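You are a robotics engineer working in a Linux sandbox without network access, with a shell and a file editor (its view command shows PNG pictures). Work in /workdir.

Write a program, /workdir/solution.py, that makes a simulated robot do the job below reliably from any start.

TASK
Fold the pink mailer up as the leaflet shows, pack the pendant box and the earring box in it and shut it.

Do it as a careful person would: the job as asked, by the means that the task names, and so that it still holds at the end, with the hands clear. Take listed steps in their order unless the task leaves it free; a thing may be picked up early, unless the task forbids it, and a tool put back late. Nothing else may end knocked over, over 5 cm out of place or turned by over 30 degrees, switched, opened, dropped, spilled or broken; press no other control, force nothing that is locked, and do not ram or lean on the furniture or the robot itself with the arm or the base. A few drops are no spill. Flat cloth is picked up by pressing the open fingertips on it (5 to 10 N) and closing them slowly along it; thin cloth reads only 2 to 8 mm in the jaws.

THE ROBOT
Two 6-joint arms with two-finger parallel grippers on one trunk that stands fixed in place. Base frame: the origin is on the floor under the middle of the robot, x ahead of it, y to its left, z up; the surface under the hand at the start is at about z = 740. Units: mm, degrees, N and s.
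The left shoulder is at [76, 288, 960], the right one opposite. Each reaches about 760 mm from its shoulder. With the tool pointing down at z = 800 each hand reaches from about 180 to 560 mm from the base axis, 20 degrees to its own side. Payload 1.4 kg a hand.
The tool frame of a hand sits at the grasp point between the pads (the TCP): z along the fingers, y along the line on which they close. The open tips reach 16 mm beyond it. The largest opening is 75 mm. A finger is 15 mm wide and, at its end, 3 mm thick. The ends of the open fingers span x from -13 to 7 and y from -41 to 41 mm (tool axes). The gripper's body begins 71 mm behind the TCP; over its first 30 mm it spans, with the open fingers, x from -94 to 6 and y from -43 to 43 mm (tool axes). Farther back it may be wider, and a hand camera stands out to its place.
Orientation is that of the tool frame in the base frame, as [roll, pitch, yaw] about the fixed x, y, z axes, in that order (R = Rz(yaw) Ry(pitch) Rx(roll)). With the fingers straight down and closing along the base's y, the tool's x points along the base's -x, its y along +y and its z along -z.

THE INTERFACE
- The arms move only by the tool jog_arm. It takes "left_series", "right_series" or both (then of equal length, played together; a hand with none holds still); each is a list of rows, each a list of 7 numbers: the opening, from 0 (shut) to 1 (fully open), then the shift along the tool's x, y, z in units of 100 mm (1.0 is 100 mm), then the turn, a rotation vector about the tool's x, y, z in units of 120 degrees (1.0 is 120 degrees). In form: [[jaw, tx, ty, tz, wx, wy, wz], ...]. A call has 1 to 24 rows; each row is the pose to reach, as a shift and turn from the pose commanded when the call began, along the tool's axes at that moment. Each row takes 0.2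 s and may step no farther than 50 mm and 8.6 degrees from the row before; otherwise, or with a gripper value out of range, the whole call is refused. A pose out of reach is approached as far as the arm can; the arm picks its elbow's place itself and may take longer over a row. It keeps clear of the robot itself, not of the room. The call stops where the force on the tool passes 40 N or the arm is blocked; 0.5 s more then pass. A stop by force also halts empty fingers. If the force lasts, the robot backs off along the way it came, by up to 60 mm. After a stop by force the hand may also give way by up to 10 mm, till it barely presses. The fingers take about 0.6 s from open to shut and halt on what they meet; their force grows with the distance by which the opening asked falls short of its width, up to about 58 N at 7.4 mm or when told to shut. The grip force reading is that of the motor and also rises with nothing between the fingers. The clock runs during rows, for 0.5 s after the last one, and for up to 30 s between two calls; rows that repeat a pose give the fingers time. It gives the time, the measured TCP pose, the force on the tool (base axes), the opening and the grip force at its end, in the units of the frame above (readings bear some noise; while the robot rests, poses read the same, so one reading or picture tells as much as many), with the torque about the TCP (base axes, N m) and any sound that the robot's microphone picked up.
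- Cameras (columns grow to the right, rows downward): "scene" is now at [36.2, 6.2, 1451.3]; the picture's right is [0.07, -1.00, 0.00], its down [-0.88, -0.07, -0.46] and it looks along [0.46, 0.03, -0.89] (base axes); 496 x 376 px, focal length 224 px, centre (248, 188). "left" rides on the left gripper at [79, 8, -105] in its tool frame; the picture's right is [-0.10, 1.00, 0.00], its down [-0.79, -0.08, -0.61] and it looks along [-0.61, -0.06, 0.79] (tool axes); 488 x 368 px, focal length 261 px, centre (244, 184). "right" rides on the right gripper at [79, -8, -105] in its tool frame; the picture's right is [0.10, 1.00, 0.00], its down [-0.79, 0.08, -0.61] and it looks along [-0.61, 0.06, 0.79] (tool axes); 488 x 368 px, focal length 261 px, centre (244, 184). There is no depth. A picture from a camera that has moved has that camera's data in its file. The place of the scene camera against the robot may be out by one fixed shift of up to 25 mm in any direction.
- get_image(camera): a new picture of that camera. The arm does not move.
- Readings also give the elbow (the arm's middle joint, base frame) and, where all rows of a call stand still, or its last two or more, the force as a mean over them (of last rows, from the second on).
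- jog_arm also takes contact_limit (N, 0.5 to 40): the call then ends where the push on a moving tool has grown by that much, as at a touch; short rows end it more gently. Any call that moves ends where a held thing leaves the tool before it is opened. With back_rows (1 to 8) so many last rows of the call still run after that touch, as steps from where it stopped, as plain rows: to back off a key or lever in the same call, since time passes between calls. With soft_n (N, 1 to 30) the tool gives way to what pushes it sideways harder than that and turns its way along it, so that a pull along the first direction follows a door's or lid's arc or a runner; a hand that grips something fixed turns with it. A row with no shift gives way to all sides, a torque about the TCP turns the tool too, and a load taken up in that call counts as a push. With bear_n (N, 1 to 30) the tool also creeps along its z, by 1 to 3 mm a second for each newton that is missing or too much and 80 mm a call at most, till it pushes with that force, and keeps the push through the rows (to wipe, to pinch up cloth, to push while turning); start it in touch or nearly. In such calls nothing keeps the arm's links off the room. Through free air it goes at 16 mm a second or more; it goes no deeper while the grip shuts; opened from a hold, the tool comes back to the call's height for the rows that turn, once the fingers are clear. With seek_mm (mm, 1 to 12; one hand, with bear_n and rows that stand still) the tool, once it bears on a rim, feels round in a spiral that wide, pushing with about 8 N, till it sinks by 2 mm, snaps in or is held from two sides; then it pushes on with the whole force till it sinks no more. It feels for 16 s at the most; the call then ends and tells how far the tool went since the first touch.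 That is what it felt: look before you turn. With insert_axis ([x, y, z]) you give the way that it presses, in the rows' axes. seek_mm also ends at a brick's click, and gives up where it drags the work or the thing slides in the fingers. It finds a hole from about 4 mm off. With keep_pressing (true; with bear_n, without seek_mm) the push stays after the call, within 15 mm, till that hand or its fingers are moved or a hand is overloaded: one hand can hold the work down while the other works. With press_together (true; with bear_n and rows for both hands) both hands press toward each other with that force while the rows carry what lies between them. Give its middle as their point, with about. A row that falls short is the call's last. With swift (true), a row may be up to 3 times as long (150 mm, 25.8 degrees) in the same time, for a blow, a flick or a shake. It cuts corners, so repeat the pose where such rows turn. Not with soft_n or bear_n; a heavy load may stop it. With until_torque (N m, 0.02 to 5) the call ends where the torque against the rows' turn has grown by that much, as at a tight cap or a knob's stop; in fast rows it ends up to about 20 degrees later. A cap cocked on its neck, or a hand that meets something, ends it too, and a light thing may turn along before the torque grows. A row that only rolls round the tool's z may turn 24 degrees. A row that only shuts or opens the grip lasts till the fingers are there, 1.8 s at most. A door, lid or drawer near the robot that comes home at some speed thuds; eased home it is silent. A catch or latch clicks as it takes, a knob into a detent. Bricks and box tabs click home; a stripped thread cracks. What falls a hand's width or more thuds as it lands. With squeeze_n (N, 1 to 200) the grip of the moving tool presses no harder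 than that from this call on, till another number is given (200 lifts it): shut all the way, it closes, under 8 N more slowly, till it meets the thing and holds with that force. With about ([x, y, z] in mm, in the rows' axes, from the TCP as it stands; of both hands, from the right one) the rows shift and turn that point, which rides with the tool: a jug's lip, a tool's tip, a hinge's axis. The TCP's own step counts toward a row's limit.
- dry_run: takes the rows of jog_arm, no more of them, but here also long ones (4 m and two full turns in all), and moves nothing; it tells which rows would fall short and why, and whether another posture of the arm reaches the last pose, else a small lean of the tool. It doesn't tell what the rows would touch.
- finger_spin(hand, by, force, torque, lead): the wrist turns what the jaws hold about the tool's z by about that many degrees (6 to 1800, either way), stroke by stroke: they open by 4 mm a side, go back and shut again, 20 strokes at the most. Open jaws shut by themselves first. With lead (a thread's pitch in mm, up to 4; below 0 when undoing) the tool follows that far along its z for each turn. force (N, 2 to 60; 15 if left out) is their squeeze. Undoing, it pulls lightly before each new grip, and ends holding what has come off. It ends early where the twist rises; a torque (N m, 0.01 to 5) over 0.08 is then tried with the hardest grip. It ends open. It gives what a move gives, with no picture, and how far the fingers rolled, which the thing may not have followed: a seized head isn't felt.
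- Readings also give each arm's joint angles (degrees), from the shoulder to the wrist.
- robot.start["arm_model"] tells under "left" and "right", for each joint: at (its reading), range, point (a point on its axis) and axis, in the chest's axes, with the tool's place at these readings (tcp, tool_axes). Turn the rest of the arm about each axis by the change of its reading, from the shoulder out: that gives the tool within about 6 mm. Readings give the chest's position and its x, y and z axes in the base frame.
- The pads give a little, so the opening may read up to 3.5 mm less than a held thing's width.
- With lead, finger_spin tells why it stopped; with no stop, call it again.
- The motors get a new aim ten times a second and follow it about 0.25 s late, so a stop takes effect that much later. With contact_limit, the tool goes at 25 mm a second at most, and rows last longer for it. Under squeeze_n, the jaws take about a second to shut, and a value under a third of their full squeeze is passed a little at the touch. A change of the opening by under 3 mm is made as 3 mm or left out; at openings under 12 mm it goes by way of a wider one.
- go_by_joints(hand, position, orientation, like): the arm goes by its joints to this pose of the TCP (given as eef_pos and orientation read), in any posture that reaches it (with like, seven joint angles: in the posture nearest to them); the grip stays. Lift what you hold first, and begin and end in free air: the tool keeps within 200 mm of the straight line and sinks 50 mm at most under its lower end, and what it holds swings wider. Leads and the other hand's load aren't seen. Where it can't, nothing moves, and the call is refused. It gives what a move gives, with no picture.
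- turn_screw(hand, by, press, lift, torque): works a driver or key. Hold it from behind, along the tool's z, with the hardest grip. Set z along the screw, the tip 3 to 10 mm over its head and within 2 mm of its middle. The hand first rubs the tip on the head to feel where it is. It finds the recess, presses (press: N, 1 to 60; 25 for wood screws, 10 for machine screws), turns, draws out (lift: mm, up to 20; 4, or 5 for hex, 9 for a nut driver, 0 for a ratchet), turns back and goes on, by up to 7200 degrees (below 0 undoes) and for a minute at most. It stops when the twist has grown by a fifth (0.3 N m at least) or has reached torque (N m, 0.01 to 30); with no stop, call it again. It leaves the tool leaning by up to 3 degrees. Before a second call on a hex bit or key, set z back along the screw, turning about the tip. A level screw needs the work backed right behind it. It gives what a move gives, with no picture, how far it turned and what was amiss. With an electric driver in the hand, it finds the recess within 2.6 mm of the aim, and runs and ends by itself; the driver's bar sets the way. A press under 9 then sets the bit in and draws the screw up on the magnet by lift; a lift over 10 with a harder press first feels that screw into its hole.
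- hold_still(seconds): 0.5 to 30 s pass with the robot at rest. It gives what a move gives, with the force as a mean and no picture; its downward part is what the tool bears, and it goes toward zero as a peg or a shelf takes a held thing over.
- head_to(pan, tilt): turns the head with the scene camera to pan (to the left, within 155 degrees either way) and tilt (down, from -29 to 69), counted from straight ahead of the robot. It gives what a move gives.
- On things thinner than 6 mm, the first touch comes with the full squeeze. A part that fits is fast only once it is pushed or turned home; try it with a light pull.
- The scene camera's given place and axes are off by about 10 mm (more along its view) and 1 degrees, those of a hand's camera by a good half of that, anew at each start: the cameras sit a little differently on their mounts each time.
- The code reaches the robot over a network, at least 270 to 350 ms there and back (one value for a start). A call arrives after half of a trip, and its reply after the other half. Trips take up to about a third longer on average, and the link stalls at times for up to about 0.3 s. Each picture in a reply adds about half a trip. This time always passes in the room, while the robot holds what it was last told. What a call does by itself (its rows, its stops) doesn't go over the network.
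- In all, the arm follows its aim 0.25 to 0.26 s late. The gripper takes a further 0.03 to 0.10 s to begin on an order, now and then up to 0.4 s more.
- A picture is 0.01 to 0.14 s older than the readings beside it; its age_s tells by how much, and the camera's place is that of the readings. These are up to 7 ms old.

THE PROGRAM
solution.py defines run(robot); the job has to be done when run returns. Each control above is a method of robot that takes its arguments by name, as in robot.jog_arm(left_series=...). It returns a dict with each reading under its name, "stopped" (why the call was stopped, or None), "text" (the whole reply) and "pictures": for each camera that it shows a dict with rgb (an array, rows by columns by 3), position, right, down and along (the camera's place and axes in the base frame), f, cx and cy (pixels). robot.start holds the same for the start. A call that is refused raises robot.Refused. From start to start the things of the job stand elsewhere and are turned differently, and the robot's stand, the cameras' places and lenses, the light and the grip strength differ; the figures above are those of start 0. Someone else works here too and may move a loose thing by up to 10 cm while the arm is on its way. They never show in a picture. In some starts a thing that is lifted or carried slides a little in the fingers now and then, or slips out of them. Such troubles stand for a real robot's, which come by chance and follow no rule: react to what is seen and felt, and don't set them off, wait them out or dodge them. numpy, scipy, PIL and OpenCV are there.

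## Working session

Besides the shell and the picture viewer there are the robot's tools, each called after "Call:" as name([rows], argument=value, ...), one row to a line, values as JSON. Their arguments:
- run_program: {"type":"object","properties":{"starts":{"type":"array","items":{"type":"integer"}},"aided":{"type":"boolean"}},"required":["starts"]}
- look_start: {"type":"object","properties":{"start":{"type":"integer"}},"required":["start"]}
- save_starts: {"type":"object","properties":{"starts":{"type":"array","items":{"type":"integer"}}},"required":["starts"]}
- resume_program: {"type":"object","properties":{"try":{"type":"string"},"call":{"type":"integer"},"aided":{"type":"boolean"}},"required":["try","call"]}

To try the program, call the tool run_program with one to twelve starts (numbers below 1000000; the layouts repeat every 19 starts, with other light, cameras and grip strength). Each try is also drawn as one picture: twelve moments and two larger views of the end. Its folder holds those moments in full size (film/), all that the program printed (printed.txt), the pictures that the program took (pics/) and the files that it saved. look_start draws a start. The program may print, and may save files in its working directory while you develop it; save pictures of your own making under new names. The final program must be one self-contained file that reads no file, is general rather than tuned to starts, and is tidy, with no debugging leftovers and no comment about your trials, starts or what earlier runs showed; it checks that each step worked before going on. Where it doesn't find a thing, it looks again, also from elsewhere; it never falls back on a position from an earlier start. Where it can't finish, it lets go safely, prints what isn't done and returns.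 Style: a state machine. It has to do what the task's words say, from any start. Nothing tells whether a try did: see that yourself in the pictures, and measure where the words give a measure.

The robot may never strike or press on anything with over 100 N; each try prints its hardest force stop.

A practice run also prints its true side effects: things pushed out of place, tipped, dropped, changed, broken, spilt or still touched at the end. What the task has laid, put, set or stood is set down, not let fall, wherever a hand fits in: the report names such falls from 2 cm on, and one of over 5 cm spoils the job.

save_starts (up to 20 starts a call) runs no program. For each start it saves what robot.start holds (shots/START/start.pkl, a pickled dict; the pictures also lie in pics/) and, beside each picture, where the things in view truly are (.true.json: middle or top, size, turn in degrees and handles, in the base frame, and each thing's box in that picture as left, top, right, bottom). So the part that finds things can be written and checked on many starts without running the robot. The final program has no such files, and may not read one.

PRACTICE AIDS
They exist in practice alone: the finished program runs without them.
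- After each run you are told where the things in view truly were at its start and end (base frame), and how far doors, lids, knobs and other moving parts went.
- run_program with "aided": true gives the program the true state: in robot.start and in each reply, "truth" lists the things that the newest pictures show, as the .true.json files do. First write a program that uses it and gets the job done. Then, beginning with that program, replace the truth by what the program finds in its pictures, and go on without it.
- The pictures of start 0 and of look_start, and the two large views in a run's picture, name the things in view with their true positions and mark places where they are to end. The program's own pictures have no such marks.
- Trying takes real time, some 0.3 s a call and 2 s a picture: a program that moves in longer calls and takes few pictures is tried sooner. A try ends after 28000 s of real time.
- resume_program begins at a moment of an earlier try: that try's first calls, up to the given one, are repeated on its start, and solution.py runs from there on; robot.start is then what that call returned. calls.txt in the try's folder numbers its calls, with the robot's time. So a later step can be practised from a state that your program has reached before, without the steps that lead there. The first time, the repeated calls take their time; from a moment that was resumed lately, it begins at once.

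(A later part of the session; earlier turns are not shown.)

```bash
cd /workdir && cat src/i_folds.py src/j_pack.py
```

```text
# ---------------------------------------------------------------- the folds

class Folds(Holds):
    """The strokes that fold the mailer. Each is done by one hand, while the other holds if need be."""

    # -- getting under the flat card

    def hook(self, hand, edge, azimuth, angle=30, press=20):
        """One fingertip pins the card behind a crease while the other draws the panel's edge up."""
        out, axis, half = heading(azimuth), heading(azimuth + 90), 37.0

        def aim(axes, swing=0, width=half, force=0, share=1.0, jaw=None):
            way = np.sign(axes[:, 1] @ out)
            pin = corner(axes, -EZ) * EX - way * width * EY
            point, axes = pin + way * width * (1 - share) * EY, turn(-swing * axis) @ axes
            place = vec(*edge, CARD) - 2 * half * out + axes @ (point - pin)
            return Aim(place, axes, 2 * width if jaw is None else jaw, -force * EZ, point)

        ways = list(itertools.product(range(-30, 31, 10), (90, -90)))
        starts = [turn(2.4 * axis) @ turn(tilt * out) @ tool(azimuth + side) for tilt, side in ways]
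        axes = self.best(hand, [[aim(axes, swing, force=press) for swing in (0, angle)] for axes in starts],
                         bias=[(tilt / 15) ** 2 for tilt, _ in ways])[0].axes
        feeler = aim(axes, -2, share=-1).moved(2.6 * EZ)
        self.approach(hand, feeler.moved(7 * out + 30 * EZ), feeler.moved(7 * out + 3 * EZ), within=1.2)
        self.move(least=3, **{hand: [feeler.moved(7 * out, force=-2.5 * EZ), feeler.moved(-3 * out, force=-2.5 * (EZ + out))]})
        shift = (self.where(hand, feeler.point) - feeler.place) * [1, 1, 0]
        self.move(least=2, **{hand: [aim(axes, force=force, share=share).moved(shift)
                                     for force, share in ((press / 2, .2), (press, .6))]})
        self.grip(hand, 0, 7)
        for swing, rows in ((0, 4), (4, 10), (angle, 1)):
            width = min(half, self.arms[hand].opening / 2)
            self.move(step=24, least=rows, **{hand: [aim(axes, swing, width, press, jaw=0).moved(shift)]})
        self.grip(hand, OPEN)
        self.move(**{hand: [aim(axes, .6 * angle).moved(shift), aim(axes, .5 * angle).moved(shift + 45 * EZ)]})

    def scoop(self, name, edge, depth, axes):
        """Aims that slip one finger under a panel's raised edge, tilt the panel and close on it."""
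        jaw, edge, out, folds = 24, vec(*edge, 0), PANELS[name].outward, {name: 40}
        lower = corner(axes, -EZ) * EX - np.sign(axes[2, 1]) * jaw / 2 * EY
        held = self.mailer.folded(folds).place(name, edge - depth * out + CARD / 2 * EZ)
        aim = Aim(edge + 7 * out + FINGER * abs(axes[2, 1]) * EZ, axes, jaw, point=lower)
        return [aim, aim.moved(-13 * out + 1.5 * EZ), Aim(held, axes, jaw, EZ - out, lower, folds),
                Aim(held, axes, CARD + 2, EZ - out, lower * EX, folds)]

    def lift(self, hand, name, edge, depth, wall, grips, force, squeeze, pins):
        """Slips under a hooked panel, grips it and swings it up with its wall.

        The best of the `grips` is taken: a skew at the start, and how far the card turns between the pads after that.
        """
        options = []
        for skew, twist in grips:
            aims = self.scoop(name, edge, depth, tool(180, 50, 90 * SIDE[hand]) @ turn(skew * EY))
            for angle, share in ((13, 1), (30, 1), (50, 1), (70, 1), (96, 1), (70, 0), (50, 0)):
                folds = {**aims[3].folds, wall: angle, **({"lid": 6} if wall == "back wall" else {})}
                aim = self.riding(aims[3], name, aims[3].folds, folds)
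                aims.append(replace(aim, jaw=0, axes=aim.axes @ turn(twist * angle / 90 * EY),
                                    force=share * force * self.mailer.folded(folds).frames[name][0][:, 2]))
            options.append(aims)
        aims = self.best(hand, options, [name])
        self.pin(OTHER[hand], pins, aims[2::2], wall, 100)
        self.approach(hand, aims[0].moved(25 * EZ), aims[0].moved(5 * EZ), within=1.2)
        self.move(least=4, **{hand: [aims[0].moved(-3 * EZ, force=-1.5 * EZ)]})
        shift = (self.where(hand, aims[0].point) - aims[0].place) * EZ
        self.move(least=2, **{hand: [aims[0].moved(shift + 2 * EZ)]})
        self.settle(hand, 1)
        self.move(step=4, least=2, **{hand: [aim.moved(shift) for aim in aims[1:4]]})
        self.grip(hand, 0, squeeze)
        self.move(step=10, **{hand: aims[4:]})
        self.move(least=3, **{hand: [replace(aims[-1], jaw=40), aims[-1].drawn_back(50, jaw=40)]})

    # -- the back and front walls

    def lift_back_wall(self):
        self.lift("left", "left lid wing", (180, 131.3), 25, "back wall",
                  itertools.product((-35, -25, -15, -5), (30, 45, 60, 75)), 2, 5, list(itertools.product((-45, -30, -15), (-45, -20, 0))))

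    def lift_front_wall(self):
        self.lift("right", "right front ear", (-104, -130), 35, "front wall",
                  itertools.product((-10, 0, 10, 20), (-30, -45, -60, -75)), 4, 20, list(itertools.product((-5, 5), (45, 20, 0))))

    def push_back_wall(self, hand, deep):
        """Pushes the back wall and lid over from behind; `deep`, so far that the wall stays upright afterwards."""
        s, start = SIDE[hand], self.mailer.folds["back wall"]

        def mark(angle, folds=None):
            point = np.interp(angle, (63, 75, 95, 115), (170, 150, 128, 109)), np.interp(angle, (63, 95, 115), (65, 42, 25))
            moment = np.interp(angle, (130, 150, 165), (140, 800, 950))
            return self.mark_on("back wall", angle, (point[0], s * point[1]), moment, folds=folds)

        angles = [*np.linspace(start + 15, 130, max(2, int((135 - start) / 17))), *((145, 158, 168) if deep else (140,))]
        marks = [mark(start).ahead()] + [mark(angle) for angle in angles]
        splayed = {f"{side} back ear": -42 for side in SIDE} if deep else {}
        out = [mark(angle, splayed) for angle in ((135, 112, 100) if deep else (115, 95, 78))]
        aims = self.plan(hand, marks + out[:2] + [out[2].ahead(25)], ["lid", "back wall", f"{hand} lid wing", f"{hand} back ear"])
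        aims, out = aims[:-3], aims[-3:]
        self.pin(OTHER[hand], [(x, -s * y) for x, y in ((-10, 143), (10, 143))] + [(0, -s * 180)] * (not deep),
                 aims, "back wall", angles[-1] + 3)
        self.approach(hand, aims[0], within=2.5)
        self.move(step=7, **{hand: aims[1:-2]})
        deepest = aims[-1].moved(5 * marks[-1].mailer.frames["back wall"][0][:, 0])
        for _ in range(3):
            self.move(step=5, **{hand: [aims[-2], deepest]})
            if not deep or (self.where(hand, deepest.point) - aims[-1].place)[2] < 5:
                break
            self.move(least=12, **{hand: [deepest]})
            self.move(step=8, **{hand: [aims[-4].pushing(2 * marks[-4].way)]})
        self.move(**{hand: [aim.slack() for aim in aims[-2:-1] + out]})

    def nudge_back_wall(self, hand):
        """Sets the back wall upright again, so that its ear lies within the side wall."""
        point = (104, SIDE[hand] * 62)
        marks = [self.mark_on("back wall", min(self.mailer.folds["back wall"], 88), point).ahead(12),
                 replace(self.mark_on("back wall", 96, point), force=2.5)]
        self.push(hand, marks, ["back wall", f"{hand} back ear"], 0)

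    def fold_ear(self, hand, ear):
        start, point = self.mailer.folds[ear], (75 if "back" in ear else -82, SIDE[hand] * 124)
        angles = np.linspace(start + 15, 166, int((166 - start) / 17))
        marks = [self.mark_on(ear, start, point).ahead()] + [self.mark_on(ear, angle, point, 45) for angle in angles]
        self.push(hand, marks, [ear], np.sum(angles < 92))

    def open_wing(self, hand):
        """Pushes a lid wing back flat, out of the way of the ear and the side wall."""
        wing = f"{hand} lid wing"
        start, point = self.mailer.folds[wing], (182, SIDE[hand] * 120)
        marks = [self.mark_on(wing, angle, point, 70, way=-1) for angle in (start, start - 15, -15, -35, -50)]
        self.push(hand, [marks[0].ahead()] + marks[1:], [wing], 1)

    # -- the side walls

    def on_side_wall(self, side, x, outer, rolled, radius, lean, out, jaw, force, finger):
        """An aim with the inner face of one finger on the inner wall, `radius` mm from its crease."""
        s, folds = SIDE[side], dict(zip(side_wall(side), (outer, rolled / 2, rolled / 2)))
        axes, shift = self.mailer.folded(folds).frames[f"{side} inner wall"]
        return Aim(shift + axes @ vec(x, s * (INNER_HINGE + radius), 0), turn(-s * out * EX) @ tool(180, lean, 180), jaw,
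                   force * axes[:, 2], vec(2, finger * s * jaw / 2, 0), folds)

    def raise_side_wall(self, hand):
        """While the other hand lifts the mailer a little, slips a finger under the side wall, and then raises it."""
        other, options = OTHER[hand], []
        for x, lean in itertools.product((-10, 0), (20, 26, 32, 38)):
            under = self.on_side_wall(hand, x, 0, 0, 46, 0, 52, 44, 0, 1).moved(8 * EZ)
            stages = ((12, 22, 0, 52), (30, 24, .3, 50), (50, 24, .6, 44), (70, 24, 1, 36), (90, 26, 1, 30), (90, 55, 1, 26))
            options.append([under.moved(28 * SIDE[hand] * EY), under]
                           + [self.on_side_wall(hand, x, outer, rolled, 44, share * lean, out, 26, .8, 1)
                              for outer, rolled, share, out in stages])
        aims = self.best(hand, options, side_wall(hand) + ears(hand))
        self.approach(hand, aims[0].moved(20 * EZ), aims[0])
        held = self.now(other)
        self.move(least=3, **{other: [held, held.moved(22 * EZ)]})
        self.settle(other, 2)
        self.move(step=8, **{hand: aims[1:2]})
        self.move(least=3, **{other: [held, held.pushing(self.holds[other].force)]})
        self.move(step=10, **{hand: aims[2:]})
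        self.move(**{hand: [aim.slack() for aim in (aims[-2], aims[-3], aims[-3].drawn_back(45))]})

    def roll_side_wall(self, hand, from_above):
        """Rolls the inner wall over the ears between the open jaws, unless it lies there, and squeezes it in."""
        s, names, options = SIDE[hand], side_wall(hand), []
        outer, top, inner = (self.mailer.folds[name] for name in names)
        rolled, done = min(top + inner, 50), dict.fromkeys(names, 90)
        stages = ((min(outer, 70) - 12, rolled, 20, 0), (min(outer, 70) + 10, rolled, 20, .8), (90, rolled + 12, 15, 1),
                  (90, 65, 8, 1.7), (90, 90, 0, 2), (90, 112, 0, 2), (90, 135, 0, 2))
        for x, lean in itertools.product((-10, 0, 8), (24, 30, 36, 42)):
            astride = Aim(vec(x, s * WALL_MIDDLE, 32), tool(180, lean, 180), 70, point=2 * EX, folds=done)
            rolling = [self.on_side_wall(hand, x, a, b, 42, lean, out, 74, force, -1) for a, b, out, force in stages]
            low = replace(astride, place=vec(x, s * WALL_MIDDLE, 18), jaw=56, point=0 * EX, force=-15 * EZ)
            options.append(([astride.drawn_back(65)] if from_above else rolling) + [astride, low])
        *aims, low = self.best(hand, options, names + ears(hand))
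        low = low.slack()
        self.approach(hand, aims[0], within=3)
        self.move(step=7, **{hand: aims[1:]})
        self.grip(hand, 0, 16)
        self.grip(hand, 56)
        self.move(step=5, **{hand: [low]})
        if DOUBLE_WALL[0] < self.grip(hand, 0) < DOUBLE_WALL[1]:
            return self.seat_tabs(hand, replace(low, jaw=0), from_above)
        self.grip(hand, 70)
        self.move(**{hand: [low.drawn_back(75, jaw=70)]})

    def seat_tabs(self, hand, aim, stays):
        """The jaws hold the tabs over their slots. With the squeeze eased they slide down, and drag the tabs in.

        If they are not both in by then, and the wall stays rolled by itself, a press on its top drives them home.
        """
        clicks = self.clicks
        for squeeze, force in ((5, 21), (8, 26), (11, 30)):
            down = aim.moved(-8 * EZ, force=-force * EZ)
            self.grip(hand, 0, squeeze)
            self.move(least=8, **{hand: [down, down]})
            self.move(least=3, **{hand: [down.slack()]})
            if self.clicks >= clicks + 2:
                break
            self.grip(hand, 16)
            self.move(least=2, **{hand: [aim.moved(3 * EZ, jaw=16)]})
            self.grip(hand, 0)
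        self.grip(hand, 30)
        self.move(**{hand: [aim.drawn_back(75, jaw=30)]})
        if self.clicks < clicks + 2 and (stays or self.clicks > clicks):
            top = Aim(vec(0, aim.place[1], WALL_TOP + 1), aim.axes, 3, point=corner(aim.axes, -EZ) * EX)
            self.move(least=3, **{hand: [top.moved(14 * EZ)]})
            self.settle(hand, 1.5)
            self.move(least=3, **{hand: [top.pushing(-3 * EZ), top.pushing(-16 * EZ)]})
            self.move(least=3, **{hand: [top, top.moved(15 * EZ)]})

    # -- the lid

    def fold_tuck_flap(self, hand):
        """Grips the tuck flap from the side, and folds it over while it pulls the lid back against it."""
        s, name, depth, options = SIDE[hand], "tuck flap", 26, []
        axes, shift = self.mailer.frames[name]
        start = np.array([self.mailer.folds["lid"], self.mailer.folds[name]])
        stages = [(*(start + share * ((-33, 138) - start)), 4.5 * min(1, .3 + 1.5 * share))
                  for share in np.linspace(0, 1, 10)[1:]] + [(-20, 95, 1.5), (-10, 62, 0)]
        for skew, flip in itertools.product((0, 8, 16, 24, 32), (1, -1)):
            y, z = flip * EZ, vec(-sin(skew), -s * cos(skew), 0)
            aim = Aim(shift + axes @ vec(TUCK_HINGE + 33, s * (72.8 - depth), CARD / 2),
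                      axes @ np.column_stack([np.cross(y, z), y, z]), 30)
            options.append([aim.drawn_back(depth + 20), aim] + [
                replace(self.riding(aim, name, {}, {"lid": lid, name: tuck}), jaw=0,
                        force=-force * self.mailer.folded({"lid": lid}).frames["lid"][0][:, 2]) for lid, tuck, force in stages])
        aims = self.best(hand, options, [name, "lid", f"{hand} lid wing"])
        self.approach(hand, aims[0])
        self.move(step=8, **{hand: aims[1:2]})
        self.grip(hand, 0)
        self.move(**{hand: aims[2:]})
        self.move(least=3, **{hand: [replace(aims[-1], jaw=30), aims[-1].drawn_back(depth + 25, jaw=30)]})

    def fold_wing(self, hand):
        """Folds a lid wing over with one finger, and then pinches it flat on the lid to set its crease."""
        s, wing, options = SIDE[hand], f"{hand} lid wing", []
        start, lid = min(self.mailer.folds[wing], 60), self.mailer.folds["lid"]
        stages = [(start - 28, 0, 0), (start, 0, 0)] + [
            (angle, 1.8 + .4 * (angle > 100), np.interp(angle, (42, 125), (7, -2))) for angle in np.linspace(start + 20, 125, 6)]
        for lean, camera, spin in itertools.product((38, 46, 54, 62, 70, 78), (-90, 90), (0, -15, 15)):
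            axes, aims = turn(spin * s * EZ) @ tool(camera, lean, 90 * s), []
            for angle, force, give in stages:
                mark = self.mark_on(wing, angle, (167, s * (WING_HINGE + 40)), folds={"lid": lid + give})
                jaw = 74 if angle < 120 else 66
                point = vec(2, -np.sign(axes[0, 1]) * (jaw / 2 + np.interp(angle, (0, 60, 110), (6, 2, 0))), 0)
                aims.append(Aim(mark.place, axes, jaw, force * mark.way, point))
            pinch = Aim(self.mailer.place("lid", (166, s * 46, 4)), tool(camera, lean, 90 * s), 50, point=2 * EX)
            options.append(aims + [pinch, replace(pinch, jaw=6)])
        aims = self.best(hand, options, [wing, "lid"])[:-1]
        self.approach(hand, aims[0], within=2.5)
        self.drive(hand, aims[1:6])
        self.drive(hand, aims[6:])
        self.grip(hand, 0, 20)
        self.move(least=2, **{hand: [replace(aims[-1], jaw=0)]})
        self.grip(hand, 66)
        self.move(step=8, **{hand: [aim.slack() for aim in aims[-2:-5:-1] + [aims[-4].drawn_back(50)]]})

    def press_lid(self, hand, angle, force):
        start, point = self.mailer.folds["lid"], (205, SIDE[hand] * 10)
        angles = np.linspace(min(start + 13, angle - 3), angle, 4)
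        marks = [self.mark_on("lid", start, point).ahead(12)] + [self.mark_on("lid", a, point, 190) for a in angles]
        return self.push(hand, marks[:-1] + [replace(marks[-1], force=force)], ["lid", "tuck flap"], 1)

    def spanning(self, y, axes, lid, tuck, behind, ahead, press, push):
        """An aim with one fingertip on the lid and the other on the tuck flap, so many mm from their crease."""
        folds = {"lid": lid, "tuck flap": tuck}
        mailer = self.mailer.folded(folds)
        back = mailer.place("lid", (TUCK_HINGE - behind, y, 0))
        front = mailer.place("tuck flap", (TUCK_HINGE + ahead, y, 0))
        slope = turn(-atan2(back[2] - front[2], back[0] - front[0]) * EY)
        force, axes = mailer.frames["lid"][0] @ vec(-push, 0, press), slope @ axes
        return Aim((back + front) / 2, axes, norm(back - front), force, corner(axes, slope @ -EZ) * EX, folds)

    def by_one_finger(self, aim, finger, name, folds, point, force=0):
        """The aim with only its front finger (-1) or its rear one (1) on a panel, at a point of the flat blank."""
        axes, shift = self.mailer.folded(folds).frames[name]
        tip = aim.point + finger * np.sign(aim.axes[0, 1]) * aim.jaw / 2 * EY
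        return Aim(shift + axes @ point, aim.axes, aim.jaw, force * axes[:, 2], tip, folds)

    def tuck_in(self, hand):
        """Spans the lid and the tuck flap with the jaws, bends the flap in and lowers it behind the front wall."""
        s, lid, tuck, options = SIDE[hand], self.mailer.folds["lid"], self.mailer.folds["tuck flap"], []
        level = max(lid + 8, 84 - tuck / 2)
        stages = [(level, tuck + 5, 35, 43, 1, .5), (level - 2, 86, 34, 39, 1, 3), (47, 106, 33, 36, .3, 3.5),
                  (46, 122, 32, 33, .3, 3.5), (58, 122, 32, 32, 1.2, 3), (70, 122, 30, 30, 1.6, 1.5)]
        for camera, lean, y in itertools.product((90, -90), (0, 12, 24, 36), (0, 20 * s)):
            aims = [self.spanning(y, tool(camera, lean, 90 * s), *stage) for stage in stages]
            onto = [replace(self.by_one_finger(aims[0], -1, "tuck flap", {"lid": angle}, (TUCK_HINGE + 43, y, 0)), folds={})
                    for angle in (lid - 12, lid)]
            down = [self.by_one_finger(replace(aims[-1], jaw=jaw, axes=turn(back * EY) @ aims[-1].axes), 1, "lid",
                                       {"lid": angle, "tuck flap": 90}, (TUCK_HINGE - 30, y, 0), force)
                    for jaw, back, angle, force in ((46, 10, 72, 2), (60, 25, 76, 2.5), (60, 25, 90, 5))]
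            options.append(onto + aims + down)
        aims = self.best(hand, options, ["lid", "tuck flap", "front wall"])
        self.approach(hand, aims[0])
        self.move(step=6, **{hand: aims[1:3]})
        self.grip(hand, aims[2].jaw, 15)
        for aim in aims[3:6]:
            self.insist(12, 3, 3, **{hand: aim})
        self.move(step=3, least=5, **{hand: aims[6:]})
        self.move(step=8, least=3, **{hand: [aims[-1].slack(), aims[-1].slack().moved(45 * EZ)]})

# ---------------------------------------------------------------- packing

SLOTS = {"pendant box": (6, 30), "earring box": (6, -32.5)}  # where the boxes go, in the mailer's frame
OVER_SLOT = (-26, 0, 115)  # from where a box is brought in, clear of the open lid
HOVER = 60 * EZ            # from where it is lowered
BOX_SQUEEZE = 20
MOST_SLIP = 14  # a box that lies farther off in the jaws is put back and taken anew


@dataclass
class Cargo:
    """A box in a hand."""
    hand: str
    name: str
    source: tuple      # the place and axes of the fingertips where they took it
    put: Aim           # the aim at which it lies in its slot
    slip: float = 0.0  # how far it lies ahead of its intended place in the jaws


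class Packing(Folds):
    """Finds the boxes, and lays them in the mailer."""

    def __init__(self, robot):
        super().__init__(robot)
        self.packed = set()
        self.cargo = None

    def floor_at(self, point):
        if (np.abs(self.mailer.local(point)[:2]) < (HALF_LENGTH, HALF_WIDTH)).all():
            return CARD
        return SIZES["board"][2] if "board" in self.blocks and self.blocks["board"].bears(point) else 0

    def pick_out(self, view, block, reach):
        """Notes the box, if the view shows it within `reach` mm of this place."""
        block, score = find_block(view, block, reach)
        if score > 1.1:
            self.note(find_block(view, replace(block, floor=self.floor_at(block.centre)), 12)[0])
        return score > 1.1

    def look_down(self, hand, block, reach):
        arm = self.arms[hand]
        postures = self.viewpoints(hand, block.centre, (200, 260, 320), POSES[::2])
        sight = arm.camera(postures)[0] - block.centre
        slant = atan2(norm(sight[:, :2]), sight[:, 2])
        self.swing(hand, postures[np.argmin(np.maximum(slant, 10) + norm((postures - arm.q) * EFFORT) / 15)], arm.jaw)
        return self.pick_out(self.view(hand), block, reach)

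    def find_box(self, hand, name):
        """Looks for a box where it was last seen, in the mailer, and then all over the table."""
        if name in self.blocks and self.look_down(hand, self.blocks[name], 120):
            return
        if self.look_down(hand, Block(name, self.mailer.x, self.mailer.y, 0, CARD), 80):
            return
        self.park(hand)
        for pan, tilt in HEAD_POSES[1:] + HEAD_POSES[:1]:
            self.robot.head_to(pan=pan, tilt=tilt)
            if self.pick_out(self.view("scene"), Block(name, 420, 0, 0, 0), 380) and self.look_down(hand, self.blocks[name], 60):
                return
        raise Trouble(f"the {name} is nowhere in sight")

    def in_its_slot(self, name):
        block = self.blocks[name]
        corners = self.mailer.local(Mailer(block.x, block.y, block.yaw).world(block.face(0, 100)))
        return norm(corners.mean(0)[:2] - SLOTS[name]) < 20 and (np.abs(corners[:, :2]) < (HALF_LENGTH, 80)).all()

    def plan_box(self, hand, block):
        """Aims over the box, at the box and at its slot, with the hand leaning alike at all of them."""
        (width, length, _), options = SIZES[block.name], []
        centre = self.mailer.local(block.centre) * [1, 1, 0] + (block.floor + 3.5) * EZ
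        for yaw, lean in itertools.product(range(90, 450, 90 if width == length else 180), (20, 26, 32, 38, 44)):
            axes, spin = tool(180, lean, 180), turn((block.yaw + yaw - self.mailer.yaw) * EZ)
            put = Aim(vec(*SLOTS[block.name], CARD + 3.5) - 5 * EX, axes, width + 4, point=corner(axes, -EZ) * EX)
            take = Aim(centre - 5 * spin[:, 0], spin @ axes, OPEN, point=put.point)
            over = take.moved(85 * EZ) if block.floor == CARD else take.moved(22 * EZ).drawn_back(32)
            options.append([over, take, put.moved(OVER_SLOT), put.moved(HOVER + 8 * EX), put])
        things = self.things
        self.things = {name: thing for name, thing in things.items() if name not in (block.name, "board")}
        try:
            over, take, *_, put = self.best(hand, options)
        finally:
            self.things = things
        return over, take, put

    def take_box(self, hand, name):
        self.find_box(hand, name)
        if self.in_its_slot(name):
            return self.packed.add(name)
        block = self.blocks[name]
        over, take, put = self.plan_box(hand, block)
        self.travel(hand, over)
        if not self.pick_out(self.view(hand), block, 20) or norm(self.blocks[name].centre - block.centre) > 8:
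            raise Trouble(f"the {name} is not where it was")
        take = take.moved((self.blocks[name].centre - block.centre) @ self.mailer.axes * [1, 1, 0])
        self.move(**{hand: [take.moved(22 * EZ)]})
        self.settle(hand, 1.5)
        self.move(step=6, **{hand: [take]})
        self.settle(hand, 1.5)
        self.grip(hand, 0, BOX_SQUEEZE)
        self.cargo, self.arms[hand].load = Cargo(hand, name, take.tip(self.mailer), put), 50
        self.things.pop(name, None)
        self.check_cargo()
        self.move(step=8, **{hand: [take.moved(22 * EZ, jaw=0), replace(over, jaw=0)]})
        self.check_cargo()

    def check_cargo(self):
        hand, name = self.cargo.hand, self.cargo.name
        if abs(self.arms[hand].opening - SIZES[name][0] + 1) > 4:
            self.cargo, self.arms[hand].load = None, 0
            self.grip(hand, OPEN)
            raise Trouble(f"the {name} is not in the jaws")

    def measure_slip(self):
        """Finds the box's place in the jaws by where its near edge shows against the mailer."""
        hand, name, put = self.cargo.hand, self.cargo.name, self.cargo.put
        view, slips, (width, length, _) = self.view(hand), spread(0, 45, 1), SIZES[name]
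        edges = vec(*SLOTS[name], CARD + 1.5) + vec(slips[:, None] + 2.5 - length / 2, spread(0, width / 4, 1), 0)
        tip, axes = self.arms[hand].tip()
        pixels, _ = view.project(tip + ((edges - put.place) @ put.axes + put.point) @ axes.T)
        like_card = view.yellow if name == "pendant box" else view.pink / np.exp(view.shade)
        self.cargo.slip = slips[gaussian_filter1d(view.sample(like_card, pixels).mean(1), 2.5, order=1).argmin()]
        if abs(self.cargo.slip) > MOST_SLIP:
            raise Trouble(f"the {name} lies {abs(self.cargo.slip):.0f} mm off in the jaws")

    def put_box(self):
        hand, name, put = self.cargo.hand, self.cargo.name, self.cargo.put
        self.travel(hand, put.moved(OVER_SLOT, jaw=0))
        self.check_cargo()
        self.glance(hand)
        self.measure_slip()
        held = put.moved(-self.cargo.slip / 2 * EX, jaw=0)
        self.move(**{hand: [held.moved(HOVER)]})
        self.glance(hand)
        self.move(**{hand: [held.moved(HOVER)]})
        self.settle(hand, 1.5)
        self.check_cargo()
        self.move(step=8, **{hand: [held.moved(8 * EZ)]})
        self.settle(hand, 1.5)
        self.move(least=3, **{hand: [held.pushing(-2 * EZ)]})
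        self.cargo, self.arms[hand].load = None, 0
        self.note(Block(name, *self.mailer.world(vec(*SLOTS[name], 0))[:2], self.mailer.yaw + 90, CARD))
        self.grip(hand, put.jaw + 2)
        self.move(step=8, **{hand: [held.moved(HOVER, jaw=put.jaw + 2)]})

    def put_box_back(self):
        hand, (tip, axes) = self.cargo.hand, self.cargo.source
        ahead = heading(atan2(axes[1, 2], axes[0, 2]))
        aim = Aim(self.mailer.local(tip - self.cargo.slip * ahead), self.mailer.axes.T @ axes)
        self.travel(hand, aim.moved(45 * EZ))
        self.move(step=8, **{hand: [aim.moved(8 * EZ)]})
        self.settle(hand, 1.5)
        self.move(least=3, **{hand: [aim.pushing(-2 * EZ)]})
        self.cargo, self.arms[hand].load = None, 0
        self.grip(hand, OPEN)
        self.move(**{hand: [aim.moved(45 * EZ, jaw=OPEN)]})
```

```bash
cd /workdir && for r in 133_start45 133_start54 134_start48; do echo == $r; grep -n -B7 -A5 "^Could" runs/$r/out.txt | cut -c1-170 | head -48; done; cat dev/j1.py | head -120
```

```text
== 133_start45
41-10 crease the back wall [call 226 t 583 cpu 48]
42-plan l cost [30 14 9 5 0 1 0 0 0 3 4] lean 24 to 40 cam 121
43-plan r cost [19] lean 24 to -60 cam 152
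44-glance 0.002/68 at [389. 208. -6.] off [-3.4 4.7 0. ]
45-pin at [ 10. -143.]
46-glance 0.003/82 at [397. 210. -8.] off [5.4 6.1 -1.9]
47-!! ['push_back_wall', 'approach', 'move', 'move', 'lead']
48:Could not crease the back wall: the left hand cannot reach its aim.
49-relocate 0.004/89 at [388. 207. -6.] off [-4.2 2.9 -0.3]
50-look 0.000/62 0.000/86 at [392. 206. -6.] off [0.6 2. -0.4] fw=44 bw=61 lw=21 rfe=22
51-11 crease the back wall [call 245 t 635 cpu 55]
52-plan l cost [39 14 10 4 0 1 0 0 0 3 4] lean 24 to 60 cam 136
53-plan r cost [19] lean 24 to -60 cam 152
--
76-hold off left clasp [7.8 -0.5 0. ]
77-look 0.000/98 0.000/94 at [358. 208. 5.] off [-2.4 2.7 0.1] fw=84(90) bw=81 lbe=-38 lw=17 rfe=90(84) rbe=87(82)
78-15 set the back wall upright [call 314 t 826 cpu 70]
79-hold off left clasp [7.6 0.4 0. ]
80-plan r cost [4 4] lean 64 to -80 cam 178
81-glance 0.000/64 at [357. 209. 5.] off [-2.6 4.3 0.2]
82-!! ['nudge_back_wall', 'push', 'push', 'move', 'move', 'lead']
83:Could not set the back wall upright: the right hand cannot reach its aim.
84-relocate 0.136/63 at [357. 209. 5.] off [-2.1 5.1 0.9]
85-hold off left clasp [7.3 -1.2 -0. ]
86-look 0.000/79 0.000/66 at [356. 207. 4.] off [-3.3 3.1 0. ] fw=90 bw=91 lbe=-38 lw=17 rfe=90(84) rbe=87(82)
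87-16 raise the right wall [call 331 t 860 cpu 73]
88-hold off left clasp [8.1 0.1 -0. ]
== 133_start54
49-12 fold the right front ear in [call 273 t 718 cpu 58]
50-plan r cost [0 0 0 0 0 0 1 0 4] lean 46 to -100 cam -86
51-lag -0.2
52-look 0.000/101 0.000/96 at [384. 192. 4.] off [0.8 -0.2 0.1] fw=90 bw=84 L=2 lbe=-44 lw=17 rfe=90(87) rbe=82
53-13 set the back wall upright [call 284 t 749 cpu 61]
54-plan r cost [3 4] lean 64 to -80 cam 178
55-!! ['nudge_back_wall', 'push', 'push', 'move', 'move', 'lead']
56:Could not set the back wall upright: the right hand cannot reach its aim.
57-relocate 0.100/61 at [384. 193. 4.] off [1.9 1.4 0.5]
58-look 0.000/76 0.009/63 at [385. 191. 3.] off [2.3 -0.9 -0. ] fw=89 bw=92 lbe=-43 lw=17 rfe=90(87) rbe=82
59-14 raise the right wall [call 300 t 781 cpu 63]
60-plan r cost [1 0 0 0 0 0 0 2] lean 48 to -121 cam 164
61-look 0.000/65 0.000/33 at [384. 194. 4.] off [2.6 0.6 -0.1] fw=90 bw=86 lbe=-43 lw=17 rfe=88 rbe=86(83) row=46 rwt=8(15) riw=10(1)
== 134_start48
1-1 survey the table [call 0 t 0 cpu 0]
2-!! ['prepare', 'prepare', 'calibrate']
3:Could not survey the table: the views of the blank do not agree.
4-2 survey the table [call 73 t 206 cpu 24]
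5-cal 427.5 225.4 -2.1 gauge [-7.2 -3.2 -0.6] worst 4.0 edge 236.0 {'board': array([477., -143., -24.]), 'pendant box': array([497., -96., -27.]), 'earring box': array([4
6-3 move the mailer to work on the back wall [call 142 t 394 cpu 48]
7-plan l cost [0] lean 12 to 114 cam 180
8-plan r cost [1] lean 23 to -150 cam 180
class D(Job):
    """logs"""
    def true(s):
        m, T = true_mailer(s.robot.truth.values(), s.mailer); last = max(t['n'] for t in s.robot.truth.values())
        p = true_mailer([t for t in s.robot.truth.values() if t['n'] >= min(last, getattr(s, 'since', 0))], m)[0]; return p
    def accept(s, hand, costs, aims):
        z = aims[len(aims) // 2].axes[:, 2]
        print(f'   plan {hand[0]} cost', np.minimum(costs, 999).round().astype(int), f'lean {np.degrees(np.arccos(-z[2])):.0f} to {atan2(-z[1], -z[0]):.0f} cam {atan2(aims[len(aims) // 2].axes[1, 0], aims[len(aims) // 2].axes[0, 0]):.0f}')
        super().accept(hand, costs, aims)
    def view(s, camera, doubt=None):
        v = super().view(camera, doubt); s.since = s.since if getattr(s, 'seen', 0) else s.robot.n; s.seen = getattr(s, 'seen', []) + [v]; return v
    def report(s, tag):
        fits = ' '.join('%.3f/%d' % (a, b / 1000) for a, b in (v.misfit(s.mailer) for v in s.seen)); s.seen = []
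        if not s.robot.truth: return print('  ', tag, fits, brief(s.mailer))
        t = s.true(); fresh = {k.replace('pink mailer ', '') for k, v in s.robot.truth.items() if v['n'] >= s.since}
        g = getattr(s, 'gauge', np.zeros(3)); d = np.array([s.mailer.x - t.x, s.mailer.y - t.y, s.mailer.yaw - t.yaw]) - g
        if tag == 'glance' and norm(d * [1, 1, 2]) < 3.5 and max(map(float, re.findall(r'(\S+)/', fits))) < .02: return
        print('  ', tag, fits, 'at', np.array([s.mailer.x, s.mailer.y, s.mailer.yaw]).round(), 'off', d, *([f'{short(k)}={s.mailer.folds[k]:.0f}' + (f'({t.folds[k]:.0f})' if abs(s.mailer.folds[k] - t.folds[k]) > 2.5 and k in fresh else '') for k in CREASES if (abs(t.folds[k]) > 2 or abs(s.mailer.folds[k]) > 2) and k not in s.fixed] if tag == 'look' else []))
    def look(s, hand, unsure):
        s.seen = []
        try: super().look(hand, unsure)
        finally: s.report('look')
    def glance(s, hand):
        s.seen = []
        try: super().glance(hand)
        finally: s.report('glance')
    def relocate(s):
        s.seen = []; super().relocate(); s.report('relocate')
    def fit_errors(s, *a):
        s.worst = super().fit_errors(*a); return s.worst
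    def prepare(s):
        super().prepare(); s.seen = []
        if s.robot.truth: t = s.true(); s.gauge = np.array([s.mailer.x - t.x, s.mailer.y - t.y, s.mailer.yaw - t.yaw])
        print('   cal', brief(s.mailer), 'gauge', getattr(s, 'gauge', 0), 'worst %.1f' % s.worst, 'edge', s.front_edge, {k: np.array([b.x, b.y, b.yaw]).round() for k, b in s.blocks.items()}, 'leaflet', s.things.get('leaflet', np.zeros((1, 4)))[:, 0].min().round())
    def bear_down(s, hand, aim, kind, *a):
        if kind == 'pin': print('   pin at', aim.place[:2])
        super().bear_down(hand, aim, kind, *a)
    def move(s, step=12, least=1, **aims):
        super().move(step, least, **aims)
        if traceback.extract_stack()[-2].name == 'seat_tabs' and norm(list(aims.values())[0][-1].force) > 10:
            (h, seq), = aims.items(); print('   press', s.where(h, seq[-1].point).round(1), norm(seq[-1].force), s.robot.last[h + '_ft_force'])
    def push(s, *a):
        lag = super().push(*a); print('   lag %.1f' % lag); return lag
    def grip(s, hand, jaw, squeeze=FULL_SQUEEZE):
        o = super().grip(hand, jaw, squeeze)
        if jaw == 0 and o > 1: print(f'   grip {hand[0]} {o}')
        return o
    def note(s, b):
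        super().note(b); t = s.robot.truth.get(b.name)
        if t and s.calibrated: print('   box', b.name, np.array([b.x, b.y, b.yaw, b.floor]), 'true', np.array(t['centre']) + np.r_[s.gauge[:2], 0], t['yaw'], t.get('tilt'), 'local', s.mailer.local(b.centre))
    def measure_slip(s):
        try: super().measure_slip()
        finally:
            c = s.cargo; t = s.robot.truth.get(c.name); tip, axes = s.arms[c.hand].tip()
            print('   slip', c.slip, t and ((np.array(t['centre']) + np.r_[s.gauge[:2], 0] - tip) @ axes - c.put.point) @ c.put.axes.T + c.put.place - vec(*SLOTS[c.name], CARD + 9))
    def perform(s, state):
        if not state.name.startswith('see'):
            s.k = getattr(s, 'k', 0) + 1; s.attempts[state.name] -= 1; s.k -= 1; save_mark(s, str(s.k + 1)); s.k += 1; s.attempts[state.name] += 1
            print(f'{s.k} {state.name} [call {s.robot.n} t {s.robot.last.get("time", 0):.0f} cpu {time.process_time():.0f}]')
            if STOP and re.search(STOP, state.name) or s.attempts[state.name] > REPEATS: raise SystemError('stop')
        for h, hold in s.holds.items():
            if hold.kind != 'pin' and hold.place is not None and norm(s.where(h) - hold.place) > 5: print('   hold off', h, hold.kind, s.where(h) - hold.place)
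        if getattr(s, 'troubles', 0) > TROUBLES: raise SystemError('stop')
        super().perform(state)
    def recover(s, state, trouble):
        s.troubles = getattr(s, 'troubles', 0) + 1; print('  !!', [f.name for f in traceback.extract_tb(trouble.__traceback__)][3:]); super().recover(state, trouble)
_resume = Arm.resume
def resume(a):
    lag = a.command - a.q - PLAY * a.drift - a.trim; c = _resume(a)
    if c: print('   resync', a.hand[0], lag)
    return c
Arm.resume = resume
def body(s):
    s.troubles = 0; s.run()
def run(robot): launch(robot, D, body)
STOP, TROUBLES, REPEATS = '', 5, 4
```

```bash
cd /workdir && awk 'length>120{print FILENAME":"FNR": "length}' src/*.py | tr '\n' ' '; echo; grep -n "slip\|box " runs/134_start60/out.txt | cut -c1-170; cat dev/ed.py; cat dev/mk.py; python3 -m pyflakes --version 2>&1 | head -1
```

```text
src/b_arm.py:221: 123 src/d_sight.py:54: 121 src/d_sight.py:121: 125 src/d_sight.py:126: 124 src/d_sight.py:222: 122 src/d_sight.py:241: 125 src/d_sight.py:242: 123 src/d_sight.py:266: 126 src/d_sight.py:271: 131 src/d_sight.py:316: 125 src/d_sight.py:353: 126 src/d_sight.py:364: 129 src/e_motion.py:173: 121 src/e_motion.py:254: 122 src/e_motion.py:258: 124 src/f_watch.py:196: 125 src/f_watch.py:225: 127 src/g_strokes.py:86: 123 src/g_strokes.py:130: 121 src/h_holds.py:66: 129 src/h_holds.py:68: 123 src/h_holds.py:70: 126 src/h_holds.py:119: 135 src/h_holds.py:149: 121 src/i_folds.py:25: 127 src/i_folds.py:75: 138 src/i_folds.py:79: 130 src/i_folds.py:86: 124 src/i_folds.py:90: 121 src/i_folds.py:94: 130 src/i_folds.py:135: 121 src/i_folds.py:143: 125 src/i_folds.py:221: 128 src/i_folds.py:234: 129 src/i_folds.py:283: 124 src/j_pack.py:57: 129 src/k_job.py:18: 135 src/k_job.py:19: 123 src/k_job.py:203: 127 src/k_job.py:219: 126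 src/k_job.py:224: 128 src/k_job.py:229: 126 
107:24 pack the pendant box [call 418 t 1060 cpu 75]
108:box pendant box [468. -262.2 68.3 8. ] true [467.7 -261.3 757. ] -111.0 0 local [ 45.2 -370.5 17. ]
110:box pendant box [471.9 -262.6 68.3 8. ] true [467.7 -261.3 757. ] -111.0 0 local [ 49.1 -370.8 17. ]
112:25 put the pendant box in [call 432 t 1093 cpu 76]
113:slip -17.0 [-6.6 0.9 -4. ]
114:!! ['put_box', 'measure_slip', 'measure_slip']
115:Could not put the pendant box in: the pendant box lies 17 mm off in the jaws.
118:26 put the pendant box back [call 439 t 1105 cpu 77]
119:27 pack the pendant box [call 445 t 1118 cpu 77]
120:box pendant box [484. -265.5 67.6 8. ] true [482.7 -267.3 757. ] -112.0 0 local [ 55.5 -379. 17. ]
122:box pendant box [484.3 -267.4 67.6 8. ] true [482.7 -267.3 757. ] -112.0 0 local [ 55.8 -380.9 17. ]
124:28 put the pendant box in [call 457 t 1144 cpu 77]
125:slip -5.0 [-1.6 -0.5 0.2]
126:box pendant box [425.2 140.9 90.5 3. ] true [419.7 141.7 812. ] -88.0 0 local [6. 30. 12.]
128:29 pack the pendant box [call 476 t 1179 cpu 78]
129:box pendant box [422.3 137.3 90.5 3. ] true [422.7 138.7 752. ] -89.0 0 local [2.6 25.3 12. ]
130:30 pack the earring box [call 480 t 1192 cpu 79]
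131:box earring box [370.3 -224. 158.7 8. ] true [369.7 -223.3 757. ] -111.0 0 local [-48.5 -336.1 17. ]
133:box earring box [370.3 -224.6 -21.3 8. ] true [369.7 -223.3 757. ] -111.0 0 local [-48.5 -336.8 17. ]
135:31 put the earring box in [call 489 t 1210 cpu 79]
136:slip -2.0 [1.7 1. -1.2]
137:box earring box [426.2 78.4 90.6 3. ] true [427.7 77.7 808. ] -179.0 4 local [ 6. -32.5 12. ]
139:32 pack the earring box [call 503 t 1234 cpu 80]
140:box earring box [426.6 77.4 -89.4 3. ] true [426.7 76.7 752. ] -179.0 0 local [ 9.7 -29.1 12. ]
"""helper for edits"""
def sub(f,*pairs):
    import glob
    f=glob.glob(f'/workdir/src/{f}*.py')[0] if len(f)==1 else '/workdir/'+f; s=open(f).read()
    for a,b in zip(pairs[::2],pairs[1::2]):
        assert s.count(a)==1,(s.count(a),a); s=s.replace(a,b)
    open(f,'w').write(s)
def between(f,start,end,new):
    import glob
    f=glob.glob(f'/workdir/src/{f}*.py')[0] if len(f)==1 else '/workdir/'+f; s=open(f).read()
    a=s.index(start); b=s.index(end,a+1) if end else len(s); open(f,'w').write(s[:a]+new+s[b:])
"""mk.py experiment [run mark]: builds solution.py; with a mark, for resuming."""
import sys,glob,base64,pickle,os
os.chdir('/workdir')
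src=''.join(open(f).read() for f in sorted(glob.glob('src/[a-y]_*.py'))); state=''; mark=''
if len(sys.argv)>2:
    r=sys.argv[2].split('.'); run=glob.glob(f'runs/{int(r[0]):03d}_'+(f'start{r[1]}' if r[1:] else '*'))[0]; mark=sys.argv[3]; b=open(f'{run}/mark_{mark}.pkl','rb').read(); state=base64.b64encode(b).decode(); print('resume',os.path.basename(run),'call',pickle.loads(b)['_n'])
open('solution.py','w').write(src+f'STATE={state!r}\nMARK={mark!r}\n'+open('dev/harness.py').read()+open(f'dev/{sys.argv[1]}.py').read()+(f'STOP={os.environ["STOP"]!r}\n' if 'STOP' in os.environ else ''))
python3.13: No module named pyflakes
```

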